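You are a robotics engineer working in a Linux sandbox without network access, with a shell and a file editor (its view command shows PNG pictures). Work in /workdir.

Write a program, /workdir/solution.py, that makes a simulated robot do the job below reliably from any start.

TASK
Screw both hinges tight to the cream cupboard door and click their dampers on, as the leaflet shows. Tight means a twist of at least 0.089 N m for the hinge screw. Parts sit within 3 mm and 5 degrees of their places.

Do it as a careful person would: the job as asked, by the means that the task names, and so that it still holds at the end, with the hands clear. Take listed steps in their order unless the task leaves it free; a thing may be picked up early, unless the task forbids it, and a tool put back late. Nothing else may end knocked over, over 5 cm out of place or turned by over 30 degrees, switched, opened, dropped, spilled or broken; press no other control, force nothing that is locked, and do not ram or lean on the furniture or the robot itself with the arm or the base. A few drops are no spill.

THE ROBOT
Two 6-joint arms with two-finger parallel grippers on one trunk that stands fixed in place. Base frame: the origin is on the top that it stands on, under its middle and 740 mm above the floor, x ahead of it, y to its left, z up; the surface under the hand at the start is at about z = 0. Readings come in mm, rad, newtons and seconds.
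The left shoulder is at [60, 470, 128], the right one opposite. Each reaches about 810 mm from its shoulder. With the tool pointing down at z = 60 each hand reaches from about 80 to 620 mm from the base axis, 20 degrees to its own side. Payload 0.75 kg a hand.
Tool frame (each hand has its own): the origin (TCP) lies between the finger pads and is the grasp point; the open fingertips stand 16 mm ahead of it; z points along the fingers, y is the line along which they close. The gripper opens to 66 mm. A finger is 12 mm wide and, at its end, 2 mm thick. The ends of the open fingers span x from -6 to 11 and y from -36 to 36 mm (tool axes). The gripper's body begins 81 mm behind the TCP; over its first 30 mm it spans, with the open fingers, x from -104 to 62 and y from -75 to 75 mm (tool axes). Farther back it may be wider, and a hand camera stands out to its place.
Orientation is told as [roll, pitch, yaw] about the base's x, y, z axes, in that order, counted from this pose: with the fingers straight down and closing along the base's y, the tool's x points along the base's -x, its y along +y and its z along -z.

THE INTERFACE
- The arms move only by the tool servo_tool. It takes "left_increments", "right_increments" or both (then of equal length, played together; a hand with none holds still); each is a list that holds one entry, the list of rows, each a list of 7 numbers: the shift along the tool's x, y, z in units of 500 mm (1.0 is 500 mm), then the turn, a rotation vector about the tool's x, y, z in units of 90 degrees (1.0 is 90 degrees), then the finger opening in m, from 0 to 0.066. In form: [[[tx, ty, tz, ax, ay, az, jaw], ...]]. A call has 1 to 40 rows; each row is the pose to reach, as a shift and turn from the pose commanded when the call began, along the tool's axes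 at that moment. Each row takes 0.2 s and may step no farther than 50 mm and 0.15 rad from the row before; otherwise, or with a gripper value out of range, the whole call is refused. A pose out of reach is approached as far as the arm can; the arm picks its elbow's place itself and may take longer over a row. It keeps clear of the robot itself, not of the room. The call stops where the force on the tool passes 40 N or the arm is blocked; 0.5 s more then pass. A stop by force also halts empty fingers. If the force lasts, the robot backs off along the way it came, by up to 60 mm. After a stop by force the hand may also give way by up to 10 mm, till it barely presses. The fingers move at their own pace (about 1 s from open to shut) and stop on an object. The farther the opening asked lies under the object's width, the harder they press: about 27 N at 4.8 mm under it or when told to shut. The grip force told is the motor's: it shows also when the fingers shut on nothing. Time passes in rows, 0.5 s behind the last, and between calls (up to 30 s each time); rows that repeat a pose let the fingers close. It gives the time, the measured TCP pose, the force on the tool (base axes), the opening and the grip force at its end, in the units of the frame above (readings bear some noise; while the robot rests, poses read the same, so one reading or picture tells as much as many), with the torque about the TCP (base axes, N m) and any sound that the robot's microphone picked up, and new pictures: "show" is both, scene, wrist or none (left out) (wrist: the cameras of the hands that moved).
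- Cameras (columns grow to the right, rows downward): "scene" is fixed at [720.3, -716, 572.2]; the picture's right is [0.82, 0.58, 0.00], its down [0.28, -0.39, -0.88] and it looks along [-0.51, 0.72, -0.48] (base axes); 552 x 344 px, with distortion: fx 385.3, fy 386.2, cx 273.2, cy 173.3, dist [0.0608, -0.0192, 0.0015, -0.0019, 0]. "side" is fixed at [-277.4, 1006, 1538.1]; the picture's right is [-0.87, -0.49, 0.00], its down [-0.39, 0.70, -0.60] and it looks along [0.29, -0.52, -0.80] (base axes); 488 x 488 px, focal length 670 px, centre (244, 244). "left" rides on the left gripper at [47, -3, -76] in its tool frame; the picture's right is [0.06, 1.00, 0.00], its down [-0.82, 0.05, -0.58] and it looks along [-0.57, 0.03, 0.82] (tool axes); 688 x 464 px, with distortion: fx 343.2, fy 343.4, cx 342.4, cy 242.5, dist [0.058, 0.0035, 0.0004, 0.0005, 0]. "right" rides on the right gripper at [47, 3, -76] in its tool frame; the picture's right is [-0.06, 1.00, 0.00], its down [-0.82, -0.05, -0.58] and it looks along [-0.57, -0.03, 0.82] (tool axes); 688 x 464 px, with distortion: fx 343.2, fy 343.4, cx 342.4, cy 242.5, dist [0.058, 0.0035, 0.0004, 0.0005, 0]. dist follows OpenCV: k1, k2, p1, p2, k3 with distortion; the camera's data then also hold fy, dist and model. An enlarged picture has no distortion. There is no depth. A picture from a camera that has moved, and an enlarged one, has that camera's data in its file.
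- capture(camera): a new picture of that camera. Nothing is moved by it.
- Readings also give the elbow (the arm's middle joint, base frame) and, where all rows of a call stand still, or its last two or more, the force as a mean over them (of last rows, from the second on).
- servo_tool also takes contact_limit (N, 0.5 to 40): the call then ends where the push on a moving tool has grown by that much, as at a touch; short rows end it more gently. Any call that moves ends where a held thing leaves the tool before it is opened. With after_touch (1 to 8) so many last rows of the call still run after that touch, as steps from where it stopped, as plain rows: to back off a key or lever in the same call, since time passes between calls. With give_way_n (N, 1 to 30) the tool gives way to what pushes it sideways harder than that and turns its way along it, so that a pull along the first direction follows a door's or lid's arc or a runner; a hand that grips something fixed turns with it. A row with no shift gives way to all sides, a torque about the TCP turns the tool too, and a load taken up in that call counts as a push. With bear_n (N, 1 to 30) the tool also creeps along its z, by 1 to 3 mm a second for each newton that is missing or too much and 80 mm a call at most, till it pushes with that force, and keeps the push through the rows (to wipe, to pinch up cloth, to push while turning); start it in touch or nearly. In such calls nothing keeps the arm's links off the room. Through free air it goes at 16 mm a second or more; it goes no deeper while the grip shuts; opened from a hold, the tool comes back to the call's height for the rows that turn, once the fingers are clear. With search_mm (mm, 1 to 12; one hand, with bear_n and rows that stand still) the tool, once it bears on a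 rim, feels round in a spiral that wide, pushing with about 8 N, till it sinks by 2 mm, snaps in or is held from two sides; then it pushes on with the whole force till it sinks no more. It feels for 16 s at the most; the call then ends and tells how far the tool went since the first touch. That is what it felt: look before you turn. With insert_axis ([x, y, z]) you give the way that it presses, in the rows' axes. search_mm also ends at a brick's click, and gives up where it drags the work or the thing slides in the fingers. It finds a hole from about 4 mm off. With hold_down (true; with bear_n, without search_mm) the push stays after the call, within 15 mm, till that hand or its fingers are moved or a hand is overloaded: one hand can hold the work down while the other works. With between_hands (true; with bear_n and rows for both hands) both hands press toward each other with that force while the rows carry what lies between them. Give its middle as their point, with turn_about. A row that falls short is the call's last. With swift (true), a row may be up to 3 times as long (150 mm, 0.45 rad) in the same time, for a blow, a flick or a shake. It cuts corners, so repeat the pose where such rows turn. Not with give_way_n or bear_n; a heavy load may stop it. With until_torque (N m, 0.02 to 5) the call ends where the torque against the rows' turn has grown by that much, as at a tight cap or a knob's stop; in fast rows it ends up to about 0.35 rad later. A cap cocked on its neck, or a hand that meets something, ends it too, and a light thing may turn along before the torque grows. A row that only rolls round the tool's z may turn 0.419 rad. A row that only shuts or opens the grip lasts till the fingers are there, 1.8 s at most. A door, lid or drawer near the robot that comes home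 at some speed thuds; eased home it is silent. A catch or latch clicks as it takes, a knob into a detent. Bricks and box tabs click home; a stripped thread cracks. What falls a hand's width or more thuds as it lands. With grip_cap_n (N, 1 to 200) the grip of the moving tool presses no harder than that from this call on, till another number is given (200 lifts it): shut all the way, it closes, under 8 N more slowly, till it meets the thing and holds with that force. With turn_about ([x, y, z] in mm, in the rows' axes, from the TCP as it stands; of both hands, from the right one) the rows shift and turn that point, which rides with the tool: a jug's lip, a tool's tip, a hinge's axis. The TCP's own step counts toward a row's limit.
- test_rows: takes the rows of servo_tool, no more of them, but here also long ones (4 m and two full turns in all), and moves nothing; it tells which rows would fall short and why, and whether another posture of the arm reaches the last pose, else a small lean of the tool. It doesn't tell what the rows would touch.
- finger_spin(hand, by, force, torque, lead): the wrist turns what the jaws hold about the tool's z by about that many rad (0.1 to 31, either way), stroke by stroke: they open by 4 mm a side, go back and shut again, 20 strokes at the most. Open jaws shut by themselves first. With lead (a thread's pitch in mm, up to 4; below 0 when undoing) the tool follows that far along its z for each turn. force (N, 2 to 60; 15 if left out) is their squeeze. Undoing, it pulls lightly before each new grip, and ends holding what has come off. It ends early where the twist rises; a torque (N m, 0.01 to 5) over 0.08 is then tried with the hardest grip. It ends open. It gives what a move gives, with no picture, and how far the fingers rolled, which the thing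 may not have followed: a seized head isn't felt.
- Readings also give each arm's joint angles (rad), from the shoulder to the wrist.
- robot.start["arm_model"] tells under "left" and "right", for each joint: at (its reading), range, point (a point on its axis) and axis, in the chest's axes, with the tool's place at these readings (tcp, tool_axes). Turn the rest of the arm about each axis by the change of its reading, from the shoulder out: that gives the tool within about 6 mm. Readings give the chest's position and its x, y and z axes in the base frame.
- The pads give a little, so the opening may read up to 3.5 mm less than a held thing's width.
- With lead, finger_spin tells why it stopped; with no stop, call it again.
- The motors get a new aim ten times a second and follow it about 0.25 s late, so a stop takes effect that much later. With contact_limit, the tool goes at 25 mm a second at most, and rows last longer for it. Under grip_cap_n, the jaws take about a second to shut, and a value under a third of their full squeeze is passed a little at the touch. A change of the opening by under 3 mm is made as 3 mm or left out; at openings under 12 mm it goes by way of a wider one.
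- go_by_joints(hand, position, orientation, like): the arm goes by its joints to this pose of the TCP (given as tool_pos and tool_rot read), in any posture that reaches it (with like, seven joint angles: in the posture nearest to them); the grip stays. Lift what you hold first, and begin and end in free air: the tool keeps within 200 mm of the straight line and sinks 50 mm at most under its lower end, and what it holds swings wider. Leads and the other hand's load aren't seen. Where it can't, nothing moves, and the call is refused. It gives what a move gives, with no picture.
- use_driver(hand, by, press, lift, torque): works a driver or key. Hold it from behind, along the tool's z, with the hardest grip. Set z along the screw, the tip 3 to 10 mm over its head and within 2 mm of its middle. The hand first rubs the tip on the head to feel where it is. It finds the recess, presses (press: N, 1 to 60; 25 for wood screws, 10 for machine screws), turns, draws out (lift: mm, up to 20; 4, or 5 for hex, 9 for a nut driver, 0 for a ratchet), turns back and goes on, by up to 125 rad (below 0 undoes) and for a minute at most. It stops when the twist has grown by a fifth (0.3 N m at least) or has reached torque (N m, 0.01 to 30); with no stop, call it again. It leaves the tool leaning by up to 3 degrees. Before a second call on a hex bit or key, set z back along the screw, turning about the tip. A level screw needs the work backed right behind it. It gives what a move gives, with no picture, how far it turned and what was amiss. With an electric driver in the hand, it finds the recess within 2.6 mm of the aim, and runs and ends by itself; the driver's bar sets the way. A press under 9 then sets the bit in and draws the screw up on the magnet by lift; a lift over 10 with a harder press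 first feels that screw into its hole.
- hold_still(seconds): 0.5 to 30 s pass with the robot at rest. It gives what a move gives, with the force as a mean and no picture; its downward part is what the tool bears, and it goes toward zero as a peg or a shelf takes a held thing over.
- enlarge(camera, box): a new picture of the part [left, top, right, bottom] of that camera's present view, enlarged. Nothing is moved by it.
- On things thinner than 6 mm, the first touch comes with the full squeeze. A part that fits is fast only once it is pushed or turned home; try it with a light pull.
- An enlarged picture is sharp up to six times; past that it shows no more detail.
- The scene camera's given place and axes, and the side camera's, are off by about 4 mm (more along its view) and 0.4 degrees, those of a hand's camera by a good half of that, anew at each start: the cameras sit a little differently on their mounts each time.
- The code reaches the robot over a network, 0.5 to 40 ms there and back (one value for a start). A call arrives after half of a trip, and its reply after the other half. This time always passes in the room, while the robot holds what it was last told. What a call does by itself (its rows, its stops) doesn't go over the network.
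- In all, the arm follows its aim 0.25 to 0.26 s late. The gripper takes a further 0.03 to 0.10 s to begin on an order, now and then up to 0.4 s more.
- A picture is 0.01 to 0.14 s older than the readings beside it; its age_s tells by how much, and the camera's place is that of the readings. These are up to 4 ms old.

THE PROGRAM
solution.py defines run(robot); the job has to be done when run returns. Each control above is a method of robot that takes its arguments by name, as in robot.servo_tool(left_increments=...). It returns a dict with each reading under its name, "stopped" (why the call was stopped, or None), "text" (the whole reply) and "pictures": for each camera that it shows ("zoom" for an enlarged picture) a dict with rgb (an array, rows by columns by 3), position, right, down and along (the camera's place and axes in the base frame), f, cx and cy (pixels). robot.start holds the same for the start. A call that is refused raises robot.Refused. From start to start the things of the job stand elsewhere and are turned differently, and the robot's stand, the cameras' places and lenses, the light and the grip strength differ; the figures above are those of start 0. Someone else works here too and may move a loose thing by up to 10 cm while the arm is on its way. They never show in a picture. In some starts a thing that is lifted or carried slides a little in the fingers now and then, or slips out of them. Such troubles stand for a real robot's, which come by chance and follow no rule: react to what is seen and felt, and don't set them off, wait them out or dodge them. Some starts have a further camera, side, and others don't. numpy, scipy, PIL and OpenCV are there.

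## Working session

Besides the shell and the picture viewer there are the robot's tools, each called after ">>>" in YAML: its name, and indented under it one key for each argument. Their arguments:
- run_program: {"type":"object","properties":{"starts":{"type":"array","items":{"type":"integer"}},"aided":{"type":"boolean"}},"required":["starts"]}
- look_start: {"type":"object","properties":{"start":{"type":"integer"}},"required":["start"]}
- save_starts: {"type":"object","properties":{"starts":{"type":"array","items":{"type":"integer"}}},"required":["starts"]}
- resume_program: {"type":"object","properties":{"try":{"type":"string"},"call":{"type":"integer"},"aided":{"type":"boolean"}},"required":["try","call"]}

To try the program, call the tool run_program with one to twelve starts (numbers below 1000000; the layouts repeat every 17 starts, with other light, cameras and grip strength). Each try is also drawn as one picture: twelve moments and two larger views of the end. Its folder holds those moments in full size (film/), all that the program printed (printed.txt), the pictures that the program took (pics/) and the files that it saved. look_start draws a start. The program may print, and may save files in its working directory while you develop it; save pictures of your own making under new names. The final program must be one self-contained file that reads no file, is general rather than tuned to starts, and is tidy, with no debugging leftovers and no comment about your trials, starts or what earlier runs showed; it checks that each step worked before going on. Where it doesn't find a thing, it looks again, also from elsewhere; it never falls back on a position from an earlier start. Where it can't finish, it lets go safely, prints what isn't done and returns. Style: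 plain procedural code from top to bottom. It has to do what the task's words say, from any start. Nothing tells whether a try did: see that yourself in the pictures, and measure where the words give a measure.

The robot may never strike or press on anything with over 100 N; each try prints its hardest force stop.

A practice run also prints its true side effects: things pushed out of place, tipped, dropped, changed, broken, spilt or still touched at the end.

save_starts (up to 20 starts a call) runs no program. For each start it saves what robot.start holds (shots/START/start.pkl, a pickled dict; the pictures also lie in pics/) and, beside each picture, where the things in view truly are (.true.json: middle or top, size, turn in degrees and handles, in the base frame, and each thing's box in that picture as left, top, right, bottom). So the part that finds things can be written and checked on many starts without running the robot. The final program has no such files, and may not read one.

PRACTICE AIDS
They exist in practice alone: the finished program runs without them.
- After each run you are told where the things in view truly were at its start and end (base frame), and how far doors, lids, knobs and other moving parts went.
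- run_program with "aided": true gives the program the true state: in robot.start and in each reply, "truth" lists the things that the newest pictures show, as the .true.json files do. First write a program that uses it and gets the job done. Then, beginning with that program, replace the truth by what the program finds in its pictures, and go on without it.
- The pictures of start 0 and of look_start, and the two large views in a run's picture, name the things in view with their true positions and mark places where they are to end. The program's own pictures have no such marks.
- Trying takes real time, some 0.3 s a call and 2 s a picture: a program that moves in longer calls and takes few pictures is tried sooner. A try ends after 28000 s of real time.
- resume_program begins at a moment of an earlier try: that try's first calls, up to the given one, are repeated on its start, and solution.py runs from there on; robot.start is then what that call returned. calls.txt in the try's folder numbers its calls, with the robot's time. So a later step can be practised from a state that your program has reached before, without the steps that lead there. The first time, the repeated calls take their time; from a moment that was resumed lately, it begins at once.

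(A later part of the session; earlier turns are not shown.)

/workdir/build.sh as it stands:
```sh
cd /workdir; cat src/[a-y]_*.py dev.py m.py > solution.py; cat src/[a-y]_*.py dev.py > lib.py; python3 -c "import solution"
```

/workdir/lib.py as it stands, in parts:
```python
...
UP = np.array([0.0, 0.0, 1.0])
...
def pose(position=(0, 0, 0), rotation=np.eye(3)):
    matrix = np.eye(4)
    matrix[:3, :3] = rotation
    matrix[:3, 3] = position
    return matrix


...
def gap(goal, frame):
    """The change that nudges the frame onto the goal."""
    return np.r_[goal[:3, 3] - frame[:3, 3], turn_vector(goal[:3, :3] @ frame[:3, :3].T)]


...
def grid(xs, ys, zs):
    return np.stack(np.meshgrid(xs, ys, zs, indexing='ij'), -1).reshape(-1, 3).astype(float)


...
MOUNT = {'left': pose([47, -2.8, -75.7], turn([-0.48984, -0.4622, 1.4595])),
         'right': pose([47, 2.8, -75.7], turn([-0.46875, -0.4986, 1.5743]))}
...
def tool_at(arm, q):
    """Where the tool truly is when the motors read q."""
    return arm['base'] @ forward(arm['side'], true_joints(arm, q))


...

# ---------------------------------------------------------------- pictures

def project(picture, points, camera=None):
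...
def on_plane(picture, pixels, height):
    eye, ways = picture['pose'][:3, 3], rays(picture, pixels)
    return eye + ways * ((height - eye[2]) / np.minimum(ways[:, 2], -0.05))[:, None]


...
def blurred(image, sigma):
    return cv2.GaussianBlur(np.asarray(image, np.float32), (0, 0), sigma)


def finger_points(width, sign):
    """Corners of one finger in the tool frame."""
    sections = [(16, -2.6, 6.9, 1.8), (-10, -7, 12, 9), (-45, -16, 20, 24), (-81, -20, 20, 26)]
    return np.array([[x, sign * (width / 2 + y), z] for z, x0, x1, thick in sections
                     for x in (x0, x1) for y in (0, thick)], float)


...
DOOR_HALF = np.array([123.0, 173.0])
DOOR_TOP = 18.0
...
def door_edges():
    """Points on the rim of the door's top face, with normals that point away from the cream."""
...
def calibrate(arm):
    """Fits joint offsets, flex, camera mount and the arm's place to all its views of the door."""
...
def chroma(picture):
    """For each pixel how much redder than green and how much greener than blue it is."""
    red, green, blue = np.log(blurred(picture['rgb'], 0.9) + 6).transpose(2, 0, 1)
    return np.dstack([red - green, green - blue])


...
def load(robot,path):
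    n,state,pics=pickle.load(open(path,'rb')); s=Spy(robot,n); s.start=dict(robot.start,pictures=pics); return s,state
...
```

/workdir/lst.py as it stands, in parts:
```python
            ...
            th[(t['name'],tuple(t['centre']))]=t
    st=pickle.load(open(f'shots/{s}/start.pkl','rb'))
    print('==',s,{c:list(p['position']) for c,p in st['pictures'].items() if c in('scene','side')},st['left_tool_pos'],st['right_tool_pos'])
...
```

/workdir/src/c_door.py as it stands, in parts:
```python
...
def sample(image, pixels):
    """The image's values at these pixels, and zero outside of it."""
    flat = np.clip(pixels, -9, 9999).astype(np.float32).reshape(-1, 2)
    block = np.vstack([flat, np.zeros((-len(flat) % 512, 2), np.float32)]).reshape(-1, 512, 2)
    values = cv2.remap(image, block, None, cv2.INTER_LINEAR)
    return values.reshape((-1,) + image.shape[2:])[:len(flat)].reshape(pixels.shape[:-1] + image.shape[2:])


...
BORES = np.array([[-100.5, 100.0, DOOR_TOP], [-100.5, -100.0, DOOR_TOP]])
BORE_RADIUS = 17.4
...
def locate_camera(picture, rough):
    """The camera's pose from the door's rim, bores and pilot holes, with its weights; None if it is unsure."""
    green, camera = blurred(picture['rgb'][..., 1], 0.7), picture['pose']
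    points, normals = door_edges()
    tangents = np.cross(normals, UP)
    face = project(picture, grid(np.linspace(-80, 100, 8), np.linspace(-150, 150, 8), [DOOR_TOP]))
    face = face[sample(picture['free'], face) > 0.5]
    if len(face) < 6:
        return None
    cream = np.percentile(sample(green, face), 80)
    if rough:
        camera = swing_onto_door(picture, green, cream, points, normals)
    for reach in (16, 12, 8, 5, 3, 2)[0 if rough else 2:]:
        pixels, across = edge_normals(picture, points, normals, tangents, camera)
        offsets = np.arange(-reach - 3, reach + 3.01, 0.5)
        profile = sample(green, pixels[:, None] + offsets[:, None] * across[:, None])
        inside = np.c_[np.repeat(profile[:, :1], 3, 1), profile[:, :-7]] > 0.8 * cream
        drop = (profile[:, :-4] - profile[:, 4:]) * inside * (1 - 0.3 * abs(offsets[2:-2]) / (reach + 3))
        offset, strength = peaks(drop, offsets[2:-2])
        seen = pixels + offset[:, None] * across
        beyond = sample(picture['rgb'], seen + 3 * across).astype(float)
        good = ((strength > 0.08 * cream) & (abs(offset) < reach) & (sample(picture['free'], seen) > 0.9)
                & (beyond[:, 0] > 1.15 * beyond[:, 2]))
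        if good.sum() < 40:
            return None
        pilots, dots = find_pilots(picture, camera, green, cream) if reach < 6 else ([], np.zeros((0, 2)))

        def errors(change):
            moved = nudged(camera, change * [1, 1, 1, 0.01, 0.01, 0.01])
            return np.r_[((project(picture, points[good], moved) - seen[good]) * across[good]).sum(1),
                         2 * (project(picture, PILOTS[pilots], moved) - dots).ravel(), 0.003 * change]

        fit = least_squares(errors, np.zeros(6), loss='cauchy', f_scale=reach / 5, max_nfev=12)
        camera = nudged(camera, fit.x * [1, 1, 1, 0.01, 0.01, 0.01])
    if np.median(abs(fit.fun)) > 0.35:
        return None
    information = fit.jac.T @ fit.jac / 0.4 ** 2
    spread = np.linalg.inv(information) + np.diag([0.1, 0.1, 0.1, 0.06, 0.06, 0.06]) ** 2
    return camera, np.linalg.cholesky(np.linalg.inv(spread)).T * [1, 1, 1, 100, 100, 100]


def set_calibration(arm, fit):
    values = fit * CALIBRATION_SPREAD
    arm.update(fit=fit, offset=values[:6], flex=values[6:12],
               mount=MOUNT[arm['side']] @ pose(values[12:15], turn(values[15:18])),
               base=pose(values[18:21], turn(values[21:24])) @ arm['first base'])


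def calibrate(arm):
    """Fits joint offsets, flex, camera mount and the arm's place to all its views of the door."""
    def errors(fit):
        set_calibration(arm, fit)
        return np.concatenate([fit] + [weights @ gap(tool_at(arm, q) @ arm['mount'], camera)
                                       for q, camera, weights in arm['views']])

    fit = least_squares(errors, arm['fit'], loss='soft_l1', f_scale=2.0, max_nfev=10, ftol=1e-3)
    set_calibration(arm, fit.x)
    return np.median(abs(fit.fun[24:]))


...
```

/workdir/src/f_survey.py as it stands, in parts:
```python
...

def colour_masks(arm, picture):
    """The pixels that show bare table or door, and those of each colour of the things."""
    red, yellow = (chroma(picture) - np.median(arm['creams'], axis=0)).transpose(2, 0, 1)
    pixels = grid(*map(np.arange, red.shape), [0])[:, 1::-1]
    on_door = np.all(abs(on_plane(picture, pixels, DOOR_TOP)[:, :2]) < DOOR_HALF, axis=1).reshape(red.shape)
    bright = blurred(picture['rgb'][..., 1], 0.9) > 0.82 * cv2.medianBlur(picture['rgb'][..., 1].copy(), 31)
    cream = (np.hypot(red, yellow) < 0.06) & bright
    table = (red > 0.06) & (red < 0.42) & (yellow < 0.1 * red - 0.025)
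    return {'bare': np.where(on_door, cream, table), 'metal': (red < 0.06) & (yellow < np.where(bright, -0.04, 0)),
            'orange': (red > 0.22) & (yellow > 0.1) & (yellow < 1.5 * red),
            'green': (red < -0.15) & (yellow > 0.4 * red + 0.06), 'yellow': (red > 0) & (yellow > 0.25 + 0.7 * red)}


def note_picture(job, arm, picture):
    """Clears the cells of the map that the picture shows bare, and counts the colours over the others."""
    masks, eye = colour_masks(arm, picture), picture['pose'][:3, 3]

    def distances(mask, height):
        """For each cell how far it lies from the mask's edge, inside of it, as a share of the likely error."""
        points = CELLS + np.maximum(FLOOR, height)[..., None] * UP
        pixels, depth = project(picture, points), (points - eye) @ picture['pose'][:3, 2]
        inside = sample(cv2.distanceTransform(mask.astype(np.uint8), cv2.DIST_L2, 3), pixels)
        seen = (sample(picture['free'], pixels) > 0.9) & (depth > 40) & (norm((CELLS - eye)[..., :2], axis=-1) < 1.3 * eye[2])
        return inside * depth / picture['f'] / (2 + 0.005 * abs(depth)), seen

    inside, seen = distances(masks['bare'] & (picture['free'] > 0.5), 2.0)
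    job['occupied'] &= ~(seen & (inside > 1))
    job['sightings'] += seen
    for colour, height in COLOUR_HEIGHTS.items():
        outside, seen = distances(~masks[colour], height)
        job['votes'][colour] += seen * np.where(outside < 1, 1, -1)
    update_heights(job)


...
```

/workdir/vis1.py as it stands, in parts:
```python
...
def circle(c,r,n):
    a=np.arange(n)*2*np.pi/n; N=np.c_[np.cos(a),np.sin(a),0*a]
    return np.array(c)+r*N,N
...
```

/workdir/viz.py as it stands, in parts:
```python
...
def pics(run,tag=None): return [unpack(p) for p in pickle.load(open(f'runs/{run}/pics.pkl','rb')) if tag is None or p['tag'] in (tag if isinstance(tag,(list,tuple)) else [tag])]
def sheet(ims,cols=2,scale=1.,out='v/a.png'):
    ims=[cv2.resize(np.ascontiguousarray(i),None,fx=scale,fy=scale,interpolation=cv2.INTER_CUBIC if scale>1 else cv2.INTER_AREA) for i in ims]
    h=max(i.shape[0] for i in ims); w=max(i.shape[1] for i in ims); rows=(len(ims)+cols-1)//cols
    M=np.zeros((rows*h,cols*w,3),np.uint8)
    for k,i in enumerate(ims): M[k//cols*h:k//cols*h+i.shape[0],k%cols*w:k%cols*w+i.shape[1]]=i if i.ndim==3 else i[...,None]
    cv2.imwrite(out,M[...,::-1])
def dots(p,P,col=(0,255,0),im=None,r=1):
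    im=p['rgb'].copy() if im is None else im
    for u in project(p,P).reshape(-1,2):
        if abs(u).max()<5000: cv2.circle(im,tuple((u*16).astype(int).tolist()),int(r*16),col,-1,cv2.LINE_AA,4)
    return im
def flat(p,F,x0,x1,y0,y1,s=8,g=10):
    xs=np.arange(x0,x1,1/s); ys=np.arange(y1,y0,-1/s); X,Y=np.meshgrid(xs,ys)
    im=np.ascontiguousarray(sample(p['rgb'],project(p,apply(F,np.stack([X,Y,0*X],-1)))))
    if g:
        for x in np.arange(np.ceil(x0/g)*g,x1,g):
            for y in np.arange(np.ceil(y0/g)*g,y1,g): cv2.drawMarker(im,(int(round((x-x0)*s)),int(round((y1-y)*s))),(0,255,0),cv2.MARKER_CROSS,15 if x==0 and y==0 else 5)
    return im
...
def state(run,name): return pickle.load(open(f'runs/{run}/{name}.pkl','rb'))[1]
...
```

View /workdir/v/a.png

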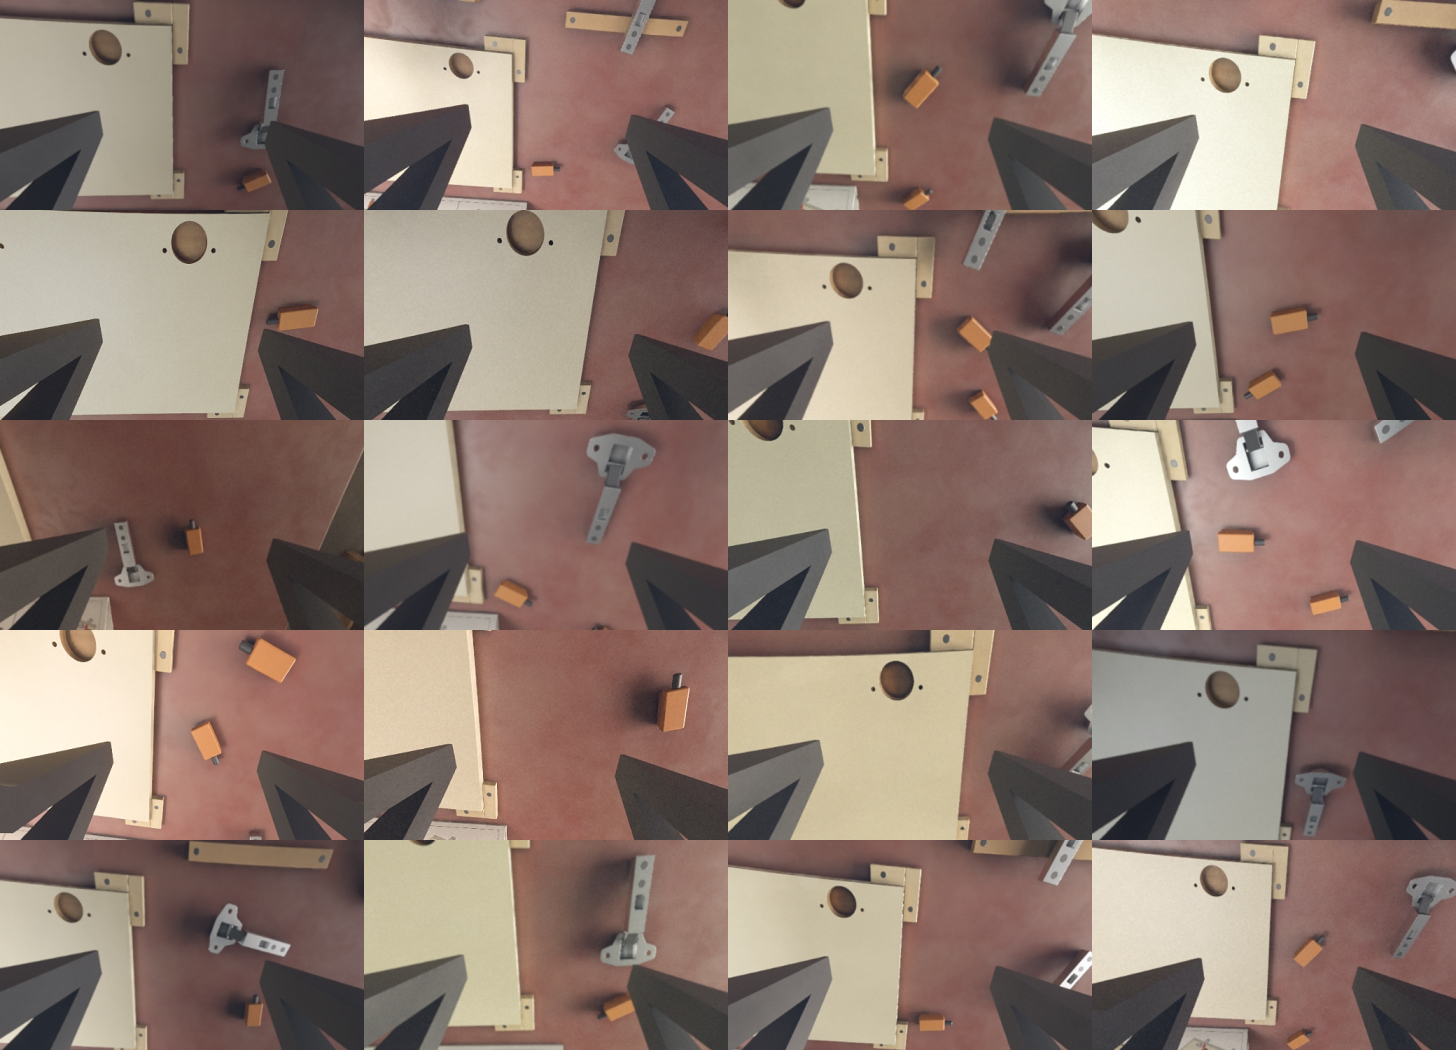

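```bash
cd /workdir && python3 -c "
import json;d=json.load(open('shots/100/pics/000_left.true.json'));print([ (t['name'],t.get('box')) for t in d['things']]); print(d['things'][0])"; cat > t.py <<'E'
from viz import *
import json
tiles=[]
for s in range(100,120):
    st=pickle.load(open(f'shots/{s}/start.pkl','rb'))
    T=np.zeros((260,280,3),np.uint8)
    for side in ('left',):
        p=st['pictures'][side]; ch=chroma(p); rgb=p['rgb']
        free=np.ones(rgb.shape[:2],np.uint8)
        for sign in (-1,1):
            cv2.fillConvexPoly(free,cv2.convexHull(project(p,finger_points(66,sign)[:12],MOUNT[side]).astype(np.int32)),0)
        free=cv2.erode(free,np.ones((25,25),np.uint8))>0
        v=ch[free]; c=rgb[free]
        x=((v[:,0]+0.2)*300).astype(int); y=(200-v[:,1]*300).astype(int); ok=(x>=0)&(x<280)&(y>=0)&(y<260)
        cnt=np.zeros((260,280)); np.add.at(cnt,(y[ok],x[ok]),1)
        T[y[ok],x[ok]]=np.clip(c[ok]*(230/c[ok].max(1,keepdims=True).clip(1)),0,255)
        T=(T*np.clip(0.25+np.log1p(cnt)/6,0,1)[...,None]).astype(np.uint8)
    for g in np.arange(-0.2,0.8,0.1):
        for h in np.arange(-0.2,0.7,0.1): cv2.circle(T,(int((g+.2)*300),int(200-h*300)),1 if abs(g)+abs(h)>.01 else 3,(0,255,0),-1)
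    cv2.putText(T,str(s),(5,15),0,0.5,(255,255,255)); T[:,0]=90; T[0]=90
    tiles.append(T)
sheet(tiles,5,1.1)
E
python3 t.py
```

```text
[('cup hinge', [423, 97, 485, 214]), ('cup hinge', [649, -17, 733, 79]), ('hinge damper', [418, 241, 467, 274]), ('hinge screw', None), ('hinge screw', None), ('hinge damper', None), ('hinge screw', None), ('hinge screw', None), ('cupboard door', [-44, 12, 327, 283]), ('electric cross screwdriver', None), ('way bar (green end pushed in: it drives in; red: o', None), ('cross screwdriver', None), ('tool block', None), ('leaflet', [-5, 299, 386, 499])]
{'name': 'cup hinge', 'centre': [407.0, 282.0, 11.0], 'size': [64.0, 108.0, 30.0], 'yaw': -87.0, 'tilt': 12, 'foot_top_z': [-15.0, 37.0], 'box': [423, 97, 485, 214]}
```

View /workdir/v/a.png

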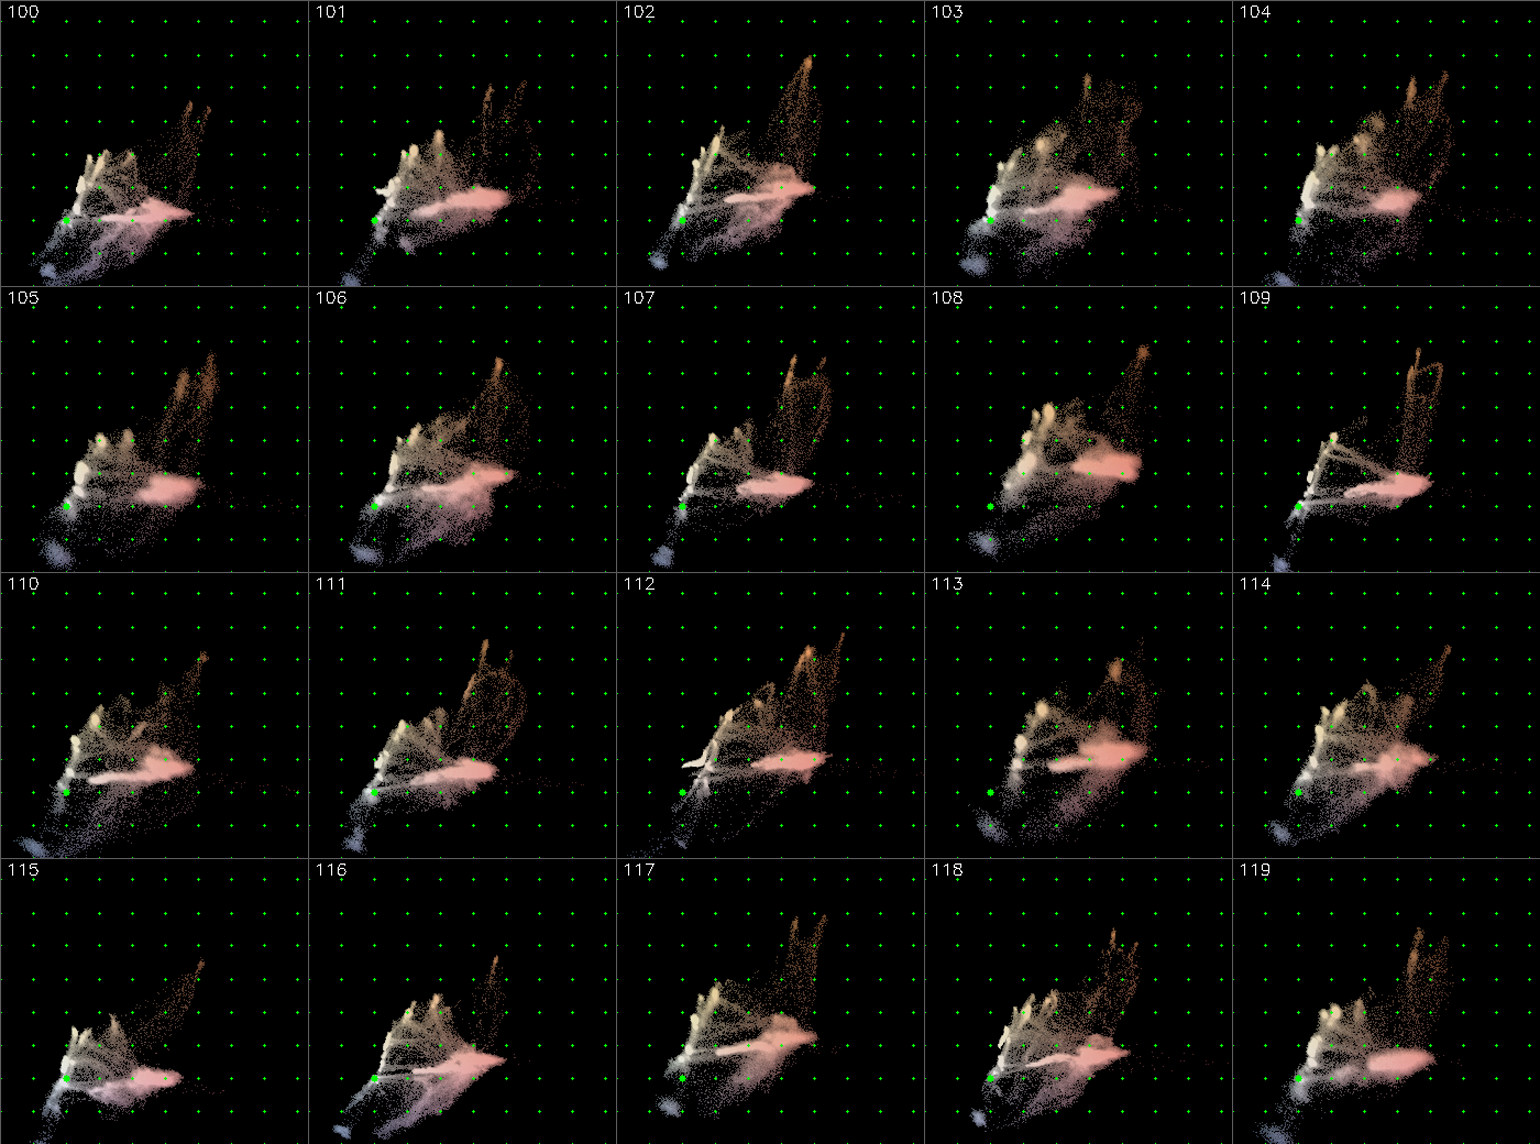

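```bash
cd /workdir && python3 - <<'E'
import re
s=open('src/f_survey.py').read()
a=s.index("def colour_masks"); b=s.index("def note_picture")
s=s[:a]+'''def colour_masks(arm, picture):
    """The pixels that show bare table or door, and those of each colour of the things."""
    red, yellow = (chroma(picture) - np.median(arm['creams'], axis=0)).transpose(2, 0, 1)
    pixels = grid(*map(np.arange, red.shape), [0])[:, 1::-1]
    on_door = np.all(abs(on_plane(picture, pixels, DOOR_TOP)[:, :2]) < DOOR_HALF, axis=1).reshape(red.shape)
    bright = blurred(picture['rgb'][..., 1], 0.9) > 0.82 * cv2.medianBlur(picture['rgb'][..., 1].copy(), 31)
    cream = (np.hypot(red, 0.7 * yellow) < 0.06) & bright
    yellow = yellow - np.median(np.r_[yellow[(red > 0.14) & (red < 0.42)], 0])        # now counted from the table's
    table = (red > 0.06) & (red < 0.45) & (yellow < 0.03 + 0.1 * red)
    return {'bare': np.where(on_door, cream, table), 'metal': (red < 0.06) & (yellow < np.where(bright, 0.01, 0.05)),
            'orange': (red > 0.22) & (yellow > 0.17) & (yellow < 1.5 * red + 0.05),
            'green': (red < -0.15) & (yellow > 0.4 * red + 0.11), 'yellow': (red > 0) & (yellow > 0.3 + 0.7 * red)}


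'''+s[b:]
open('src/f_survey.py','w').write(s)
E
sh build.sh; cat > t.py <<'E'
from viz import *
for s in (0,1,5,2):
    j=state(f'039_start{s}','cal')
    for side in ('left',):
        a=j['arms'][side]; print(s,side,calibrate(a),'off',np.degrees(a['offset']),'flex',a['flex']*1000,'fit',a['fit'][12:])
        for q,cam,w in a['views']:
            g=gap(tool_at(a,q)@a['mount'],cam); print('   q',q,'res',w@g,'gap',g[:3],np.degrees(g[3:]))
E
python3 t.py
```

```text
0 left 1.1230096023663825 off [-0.11 -0.4   0.28  0.81 -1.93 -0.3 ] flex [-0.    0.14 -2.04 -6.56 -7.29 -1.29] fit [-0.79  0.64 -1.04  0.63  0.66  0.51 -0.24  0.27 -0.91  0.74  0.3  -0.06]
   q [-0.13 -0.56  1.73 -0.36  1.79  0.04] res [-5.36 22.48  8.3  -4.54  9.2  -1.4 ] gap [4.43 7.28 9.35] [ 0.11  0.9  -0.1 ]
   q [-1.86 -0.37  1.78  0.69  1.61 -1.2 ] res [ 7.35 -0.68 -0.91 -1.17  1.28 -0.95] gap [2.25 0.86 0.11] [-0.08  0.1  -0.08]
   q [-0.91  0.38  0.66 -0.04  1.95 -1.16] res [-0.36 -0.08  0.22  1.35 -0.27  0.39] gap [-0.23 -1.06 -0.08] [ 0.15 -0.03  0.02]
   q [-1.61  0.31  0.67  0.54  1.98  2.86] res [-4.33  6.67 26.52  4.01 29.24 11.04] gap [ 13.95 -20.83  23.84] [2.37 2.61 1.09]
   q [-0.35  0.29  0.62 -0.47  2.04  2.91] res [-1.44 -0.37  5.54 -0.12 -0.4  -1.18] gap [-0.55 -2.85  4.18] [ 0.27 -0.12 -0.12]
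   q [-0.98 -0.24  1.48  0.3   1.49  2.62] res [ 2.32 -1.82 -0.18  0.09 -2.08 -0.81] gap [-2.13  1.57 -1.56] [-0.26 -0.38 -0.04]
   q [-0.9  -0.81  2.61  0.03  0.77 -0.75] res [-2.18 14.86 12.78  2.97  6.38  8.17] gap [-5.54  2.15 10.53] [0.69 0.81 0.7 ]
   q [-0.52  0.43  1.68 -1.01  0.67  2.85] res [-0.95 -2.08 -1.58 -1.25 -0.78  0.32] gap [-0.34 -0.18 -0.36] [-0.07 -0.06  0.03]
   q [-0.29  0.24  1.82 -0.88  0.99 -2.32] res [-0.23  0.16 -0.66  1.4   0.35  0.28] gap [ 0.18 -0.04 -0.08] [0.06 0.05 0.01]
   q [-0.91  0.04  1.81 -0.13  1.09 -1.13] res [ 2.68 -1.48 -1.61  0.62 -1.67  0.18] gap [ 0.15 -0.25 -0.39] [ 0.01 -0.08  0.01]
   q [-1.4   0.58  1.23  0.57  1.21 -2.57] res [ 1.8  -0.5  -1.38  0.23  0.77 -0.33] gap [ 0.38 -0.1  -0.19] [ 0.01  0.04 -0.01]
   q [-1.24  0.16  1.93  0.86  0.84  0.25] res [-1.52 -1.07 -0.8   0.71 -0.7  -0.26] gap [-0.29 -0.6  -0.35] [ 0.03 -0.05 -0.01]
   q [-0.68  0.05  2.07  0.21  0.51  1.74] res [ 0.65 -0.09  0.95  0.   -3.41  1.06] gap [-0.5   0.04 -0.13] [-0.05 -0.2   0.05]
   q [-0.56  0.25  1.48 -0.03  1.69  1.16] res [ 0.55 23.83  7.25  4.42  1.88 -2.47] gap [4.65 1.45 5.11] [ 0.61  0.73 -0.15]
   q [-0.96  0.66  0.91  0.27  1.62  2.8 ] res [-0.25 -0.92  0.54  0.43 -0.31 -0.2 ] gap [-0.11 -0.22  0.01] [ 0.03 -0.02 -0.01]
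1 left 1.0274606427946034 off [ 0.93 -0.76 -0.72 -4.65  0.87 -1.25] flex [ 0.   -0.34  4.73 -3.89 -7.32  9.81] fit [ 0.17 -0.27 -0.13 -0.29  0.05 -0.06  0.57  0.18 -0.71 -0.23  1.29  0.18]
   q [-0.6  -0.34  1.57 -0.24  1.6  -0.37] res [-4.15 22.35  0.73 -7.04 13.15  1.17] gap [ 7.28  6.63 10.98] [0.36 1.51 0.07]
   q [-1.89 -0.22  1.56  0.61  1.72 -1.67] res [-0.61  2.49  0.6   1.09  2.55  2.47] gap [-0.59 -1.22  2.74] [0.22 0.19 0.18]
   q [-1.19  0.43  0.6   0.23  2.03 -1.42] res [ 1.83 -1.01  2.71  0.85 -1.07 -1.23] gap [-0.29 -0.51 -0.02] [ 0.04 -0.16 -0.07]
   q [-0.42  0.44  0.67 -0.6   1.95 -0.81] res [-1.2   0.46 -0.06  0.77 -0.48 -0.65] gap [-0.58 -0.28  0.31] [ 0.07 -0.05 -0.03]
   q [-1.53  0.16  1.03  0.7   1.82  2.29] res [ 1.08  0.07 -0.04 -0.42 -0.44  1.02] gap [ 0.7  -0.27  0.18] [0.02 0.06 0.06]
   q [-0.75  0.2   0.99 -0.07  1.62  2.39] res [-1.8   3.47  2.72  0.74 -0.94 -1.17] gap [-0.76 -1.19  2.93] [ 0.29 -0.13 -0.08]
   q [-1.17 -0.03  2.33  0.86  0.33 -0.61] res [-1.55 25.71 10.96  3.89  2.24  3.59] gap [-4.15  5.33  4.46] [ 0.38 -0.04  0.3 ]
   q [-0.6  -0.04  2.34 -1.15  0.49  1.59] res [ 2.5  -3.41 -0.72  0.62 -1.35 -1.56] gap [ 0.37 -0.93  0.03] [ 0.07 -0.11 -0.09]
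   q [-0.54  0.32  1.69 -0.73  0.8  -2.52] res [-0.51  2.02 -1.32  0.35  0.52 -0.71] gap [ 0.36  0.26 -0.33] [ 0.02  0.09 -0.03]
   q [-1.09  0.42  1.59 -0.21  0.51 -0.62] res [ 1.51 -0.42 -0.17 -0.41 -1.99 -0.41] gap [ 0.19 -0.45 -0.73] [-0.05 -0.14 -0.02]
   q [-1.39  0.45  1.51  0.9   0.97  0.29] res [ 0.69  0.   -1.23 -1.87 -5.29 -4.7 ] gap [-0.26 -1.04 -6.  ] [-0.63 -0.72 -0.28]
   q [-0.75  0.56  1.47 -0.74  0.53  2.56] res [ 0.81 -2.07 -0.51 -1.84 -0.45 -0.12] gap [ 0.22 -0.19 -0.3 ] [-0.1  -0.02 -0.01]
   q [-0.81  0.75  0.79 -0.52  1.26 -2.71] res [-2.12 -0.51 -0.53  1.03 -0.47 -0.44] gap [-0.4  -1.08  0.49] [ 0.21 -0.04 -0.08]
   q [-1.33  0.81  0.89  0.58  1.13 -1.8 ] res [-0.11 -3.61  0.55  0.1   0.39 -0.66] gap [-0.01 -0.43  0.12] [-0.01  0.02 -0.03]
   q [-1.44  0.22  1.81  0.91  0.73 -2.88] res [-0.56 -1.78 -2.7   2.75 -0.87  0.26] gap [-0.07 -0.59 -0.6 ] [ 0.13 -0.04  0.01]
5 left 1.1291929029164454 off [-0.5   0.02 -0.48  2.86  2.26 -0.05] flex [-0.   -0.35  0.33 -2.41 -1.49  9.48] fit [-0.52 -0.12 -0.57 -0.14  0.19  0.18 -0.09 -0.45 -1.2   1.09  0.41 -0.09]
   q [-0.94 -0.31  1.57 -0.03  1.68  0.04] res [-8.36 23.72  6.69 -7.43 10.43 -0.31] gap [ 4.72  7.32 10.02] [ 0.04  1.17 -0.02]
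   q [-1.97 -0.09  1.44  0.62  1.76 -1.74] res [-0.31 -3.83 -2.3  -0.34 -0.37  1.35] gap [-0.46 -2.04 -0.73] [ 0.04 -0.02  0.1 ]
   q [-1.43  0.38  0.66  0.64  1.9   1.34] res [ 2.03 -2.24 -2.82 -0.06 -1.15  1.14] gap [-0.36 -0.49 -1.01] [ 0.   -0.08  0.06]
   q [-0.39  0.28  0.76  0.03  1.81  1.98] res [  1.48  31.89   5.84 -13.34   2.38   4.84] gap [-0.69 15.31 -4.11] [-0.96  0.15  0.36]
   q [-0.72  0.47  0.67 -0.36  1.64 -2.41] res [ 0.99 52.15  0.1   0.89  0.62 -1.39] gap [ 0.67 14.47  0.38] [ 0.25  0.01 -0.09]
   q [-1.33  0.18  1.1   0.29  1.59 -2.9 ] res [-0.4  -0.33 -0.06  0.78 -0.08  1.01] gap [-0.33 -1.56 -0.66] [ 0.2  -0.06  0.08]
   q [-1.39 -0.08  2.41  1.13  0.32 -1.82] res [-2.89  0.24  5.54  1.04  2.2  -0.09] gap [-1.92  0.19  1.51] [ 0.04  0.1  -0.01]
   q [-0.9  -0.03  2.2  -0.01  0.41 -0.27] res [ 0.8  44.79  1.9  -0.29 12.   -1.74] gap [0.05 8.59 6.96] [ 0.01  1.22 -0.1 ]
   q [-0.48  0.28  1.77 -0.92  0.73 -2.46] res [-0.56 -0.91 -2.5  -1.49 -0.12  0.02] gap [-0.01 -0.09 -0.4 ] [-0.06 -0.01  0.  ]
   q [-0.43  0.51  1.41 -0.91  1.1   2.49] res [-2.53  0.05  0.78 -1.25 -0.64 -1.48] gap [ 0.26  0.11 -0.09] [-0.06  0.01 -0.18]
   q [-0.93  0.65  1.02  0.03  1.26  1.06] res [ 0.97 -2.27 -1.18  0.57  0.08 -0.19] gap [ 0.19 -0.35 -0.1 ] [ 0.03  0.01 -0.01]
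   q [-0.62  0.78  0.57 -0.3   1.85  0.33] res [ 2.96  1.49  1.09 -0.24  1.12 -3.54] gap [1.58 0.31 0.04] [-0.03  0.16 -0.16]
   q [-0.5   0.46  1.3  -0.75  1.5  -0.39] res [-0.37 -0.84  2.94  0.91  0.76  0.06] gap [ 0.34 -0.36  0.62] [0.06 0.06 0.  ]
   q [-0.55 -0.17  2.12 -0.46  1.04  0.34] res [-0.06 -2.23 -1.45  3.66 -1.48  0.65] gap [-0.65 -1.97 -1.04] [ 0.17 -0.21  0.05]
   q [-1.26 -0.36  2.17  0.29  1.02 -0.47] res [-0.24 -0.8  -1.04  2.15 -2.86  0.37] gap [-0.08 -1.04 -1.16] [ 0.08 -0.19  0.02]
2 left 0.7011127974664457 off [-0.11 -0.86  0.33  1.27 -0.31  2.64] flex [-0.    0.1  -0.15 -1.33  1.75  5.61] fit [ 0.11  0.27  0.38  0.23  0.16  0.26 -0.09  0.02 -1.17  0.52  1.33 -0.07]
   q [-0.68 -0.41  1.63 -0.21  1.6  -0.44] res [-2.29  1.25  0.28  0.6  -1.9   1.09] gap [-1.41  0.11 -0.73] [-0.01 -0.16  0.06]
   q [-1.99 -0.18  1.53  0.62  1.77 -1.76] res [-0.65  0.99  1.5  -0.24 -0.1   0.93] gap [-0.52 -0.34  0.88] [0.03 0.   0.07]
   q [-1.53  0.46  0.66  0.64  1.93  2.07] res [-1.2   0.69  0.36 -0.55 -0.73  0.43] gap [-1.26  0.51 -0.43] [-0.05 -0.15  0.02]
   q [-1.27  0.22  0.71  0.17  1.65 -2.82] res [-1.   -0.52  0.41  0.69  0.04 -0.35] gap [-0.21 -0.61  0.2 ] [ 0.06  0.   -0.02]
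   q [-0.74  0.39  0.53 -0.27  1.88  1.58] res [-0.38 -0.53  0.23 -0.24 -0.43  1.15] gap [-0.92  1.36 -1.48] [-0.23 -0.06  0.08]
   q [-0.09 -0.1   1.37 -0.49  1.83  1.36] res [-2.75  1.13  0.71 -1.31 -0.35 -1.7 ] gap [-0.14  0.53 -0.2 ] [-0.08  0.04 -0.1 ]
   q [-1.27 -0.43  2.47  0.68  0.47  0.97] res [-0.58  1.21 -0.46  0.39 -0.09 -0.27] gap [-0.01  0.19 -0.19] [ 0.    0.   -0.02]
   q [-0.54 -0.04  2.35 -1.28  0.53  1.57] res [ 0.49 -0.47 -0.9   1.51  0.42 -0.15] gap [ 0.07 -0.04  0.01] [ 0.07  0.02 -0.01]
   q [-1.05  0.4   1.62 -0.34  0.51 -0.66] res [ 1.38  1.07 -0.88 -1.32 -0.49 -1.81] gap [ 0.28  0.24 -0.6 ] [-0.11 -0.04 -0.09]
   q [-1.41  0.2   1.82  0.81  0.75 -2.94] res [ 1.24 -1.06  0.48  1.    1.22  0.94] gap [ 0.17 -0.41  0.19] [0.05 0.05 0.05]
   q [-0.5   0.32  1.68 -0.84  0.84 -2.58] res [ 1.78  0.82 -0.33  2.29 -0.48  0.22] gap [ 0.36 -0.06  0.55] [ 0.13 -0.07  0.01]
   q [-0.75  0.7   0.72 -0.48  1.47 -2.38] res [-0.49  0.17  1.56  0.88  0.12 -1.12] gap [-0.09 -0.81  0.33] [ 0.14 -0.01 -0.07]
   q [-0.7   0.56  1.47 -0.87  0.56  2.52] res [-0.04 -0.61 -0.68  1.04  0.97  0.25] gap [ 0.04 -0.12 -0.1 ] [0.03 0.05 0.03]
   q [-0.41  0.52  1.17 -0.68  1.43  2.49] res [-0.32 -1.63 -1.73 -0.96 -1.24 -0.32] gap [-0.43 -0.22 -0.31] [-0.01 -0.08 -0.03]
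   q [-1.28  0.27  1.54  0.45  0.9   1.5 ] res [ 0.13 -2.29  0.35 -2.06 -0.97 -1.81] gap [-0.28  0.31 -0.37] [-0.18 -0.09 -0.08]
```

```bash
cd /workdir && cat > t.py <<'E'
from viz import *
ims=[]
for s in (0,1,5):
    j=state(f'039_start{s}','cal'); a=j['arms']['left']
    P=[p for p in pics(f'039_start{s}','view_door') if p['side']=='left']
    print(s,len(P))
    for q,cam,w in a['views']:
        c=tool_at(a,q)@a['mount']
        if abs(w@gap(c,cam)).max()>10:
            p=[p for p in P if abs(p['q']-q).max()<1e-6][0]
            im=dots(dict(p,pose=c),door_edges()[0],(0,255,0)); im=dots(dict(p,pose=cam),door_edges()[0],(0,0,255),im)
            ims.append(im)
sheet(ims[:9],3,0.8)
E
python3 t.py
```

```text
0 15
1 15
5 16
```

View /workdir/v/a.png

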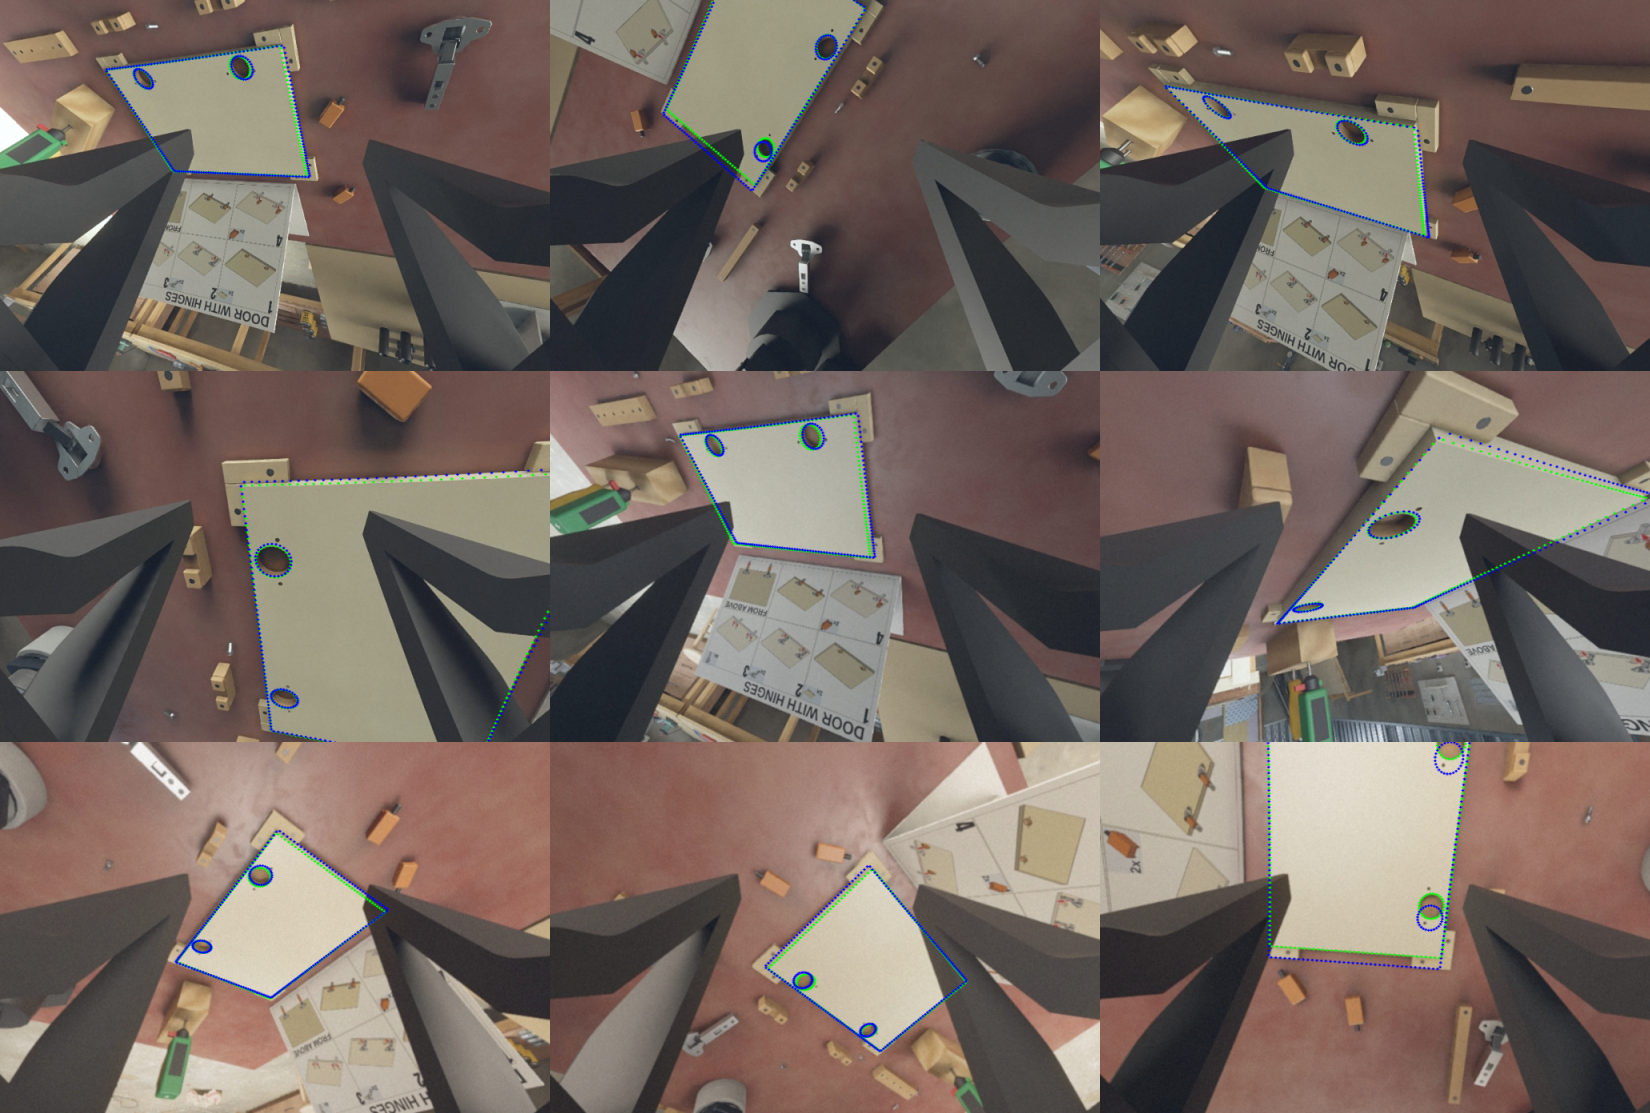

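```bash
cd /workdir && python3 - <<'E'
s=open('src/c_door.py').read()
s=s.replace('''        good = ((strength > 0.08 * cream) & (abs(offset) < reach) & (sample(picture['free'], seen) > 0.9)
                & (beyond[:, 0] > 1.15 * beyond[:, 2]))
''','''        side_face = ((project(picture, points * [1, 1, 0], camera) - pixels) * across).sum(1)
        usable = (sample(picture['free'], seen) > 0.9) & (on_bore | (reach > 8) | (side_face < 0.5) | (side_face > reach + 2))
        good = usable & (strength > 0.08 * cream) & (abs(offset) < reach) & (beyond[:, 0] > 1.15 * beyond[:, 2])
''')
s=s.replace('''    tangents = np.cross(normals, UP)
    face =''','''    tangents, on_bore = np.cross(normals, UP), cdist(points, BORES).min(1) < 2 * BORE_RADIUS - 15
    face =''').replace("< 2 * BORE_RADIUS - 15","< BORE_RADIUS + 1")
s=s.replace("    if np.median(abs(fit.fun)) > 0.35:\n","    if np.median(abs(fit.fun)) > 0.35 or np.sum(on_bore & good & (abs(offset) < 1)) < 0.6 * np.sum(on_bore & usable):\n")
s=s.replace("loss='soft_l1', f_scale=2.0, max_nfev=10, ftol=1e-3)","loss='soft_l1' if len(arm['views']) < 8 else 'cauchy', f_scale=2.0, max_nfev=10, ftol=1e-3)")
open('src/c_door.py','w').write(s)
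E
sh build.sh; cat > t.py <<'E'
from viz import *
for s in (0,1,5,2,4,7):
  j=state(f'039_start{s}','cal')
  for side in ('left','right'):
    a=j['arms'][side]
    P=[p for p in pics(f'039_start{s}','view_door') if p['side']==side]
    a['views']=[]; a['fit']=np.zeros(24); set_calibration(a,a['fit']); fails=[]
    for k,p in enumerate(P):
        p['pose']=tool_at(a,p['q'])@a['mount']
        f=locate_camera(p,len(a['views'])<4)
        if f is None: fails.append(k); continue
        a['views'].append((p['q'],*f)); m=calibrate(a)
    print(s,side,round(m,2),'fails',fails,np.array([abs(w@gap(tool_at(a,q)@a['mount'],cam)).max() for q,cam,w in a['views']]).round(1))
E
python3 t.py
```

```text
0 left 0.51 fails [2, 3, 4, 5, 14] [6.2 2.2 9.  1.1 1.2 0.9 0.4 1.  1.6 6.5]
0 right 0.49 fails [1, 2, 3, 4, 8, 9, 10, 14] [5.  1.3 1.5 1.3 1.7 1.4 1.8 1. ]
1 left 0.63 fails [12] [2.1 0.9 1.6 2.8 1.9 2.9 1.6 1.2 1.3 0.9 4.1 1.4 2.1 1.3]
1 right 0.54 fails [] [2.4 1.6 1.5 1.7 0.9 0.8 2.5 1.1 1.9 2.2 0.6 1.6 1.8 1.9 1.3]
5 left 0.74 fails [] [1.6 3.2 2.6 3.1 2.  0.8 2.6 7.8 4.3 2.3 1.3 1.4 3.9 1.5 2.  2.2]
5 right 0.5 fails [] [1.6 1.4 1.4 0.9 1.3 1.4 0.8 1.4 0.7 0.9 1.8 1.3 1.  0.9 1.3]
2 left 0.65 fails [] [2.8 2.2 1.3 0.8 1.1 2.8 1.2 1.3 1.8 1.  2.7 1.8 1.1 1.4 2.9]
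2 right 0.55 fails [] [0.9 2.3 2.1 1.  1.4 1.3 1.4 1.3 2.3 0.8 0.8 0.8 0.8 1.2 1.1]
4 left 0.49 fails [] [1.2 0.9 0.6 1.5 1.  2.3 0.7 1.2 1.8 1.  0.5 1.  1.9 1.4 1. ]
4 right 0.6 fails [9] [2.1 1.9 1.2 1.6 1.9 2.7 1.1 1.3 0.9 1.1 0.9 1.5 0.8 1.8]
7 left 0.5 fails [] [1.  1.5 1.  1.8 1.4 0.9 1.1 1.8 0.9 2.8 1.3 1.2 0.9 0.8 1.6]
7 right 0.61 fails [] [4.3 1.1 0.7 2.  1.4 4.2 1.2 1.3 3.1 2.3 0.8 1.5 2.4 1.5 1.1]
```

```bash
cd /workdir && cat > t2.py <<'E'
from viz import *
ims=[]
s=0;j=state(f'039_start{s}','cal')
for side in ('left','right'):
    a=j['arms'][side]; calibrate(a)
    P=[p for p in pics(f'039_start{s}','view_door') if p['side']==side]
    for k in (2,4,8,9,14):
        p=P[k]; p['pose']=tool_at(a,p['q'])@a['mount']
        for b in BORES: ims.append(flat(p,pose(b),-32,32,-32,32,4,0))
sheet(ims,5)
E
python3 t2.py
```

```text
(no output)
```

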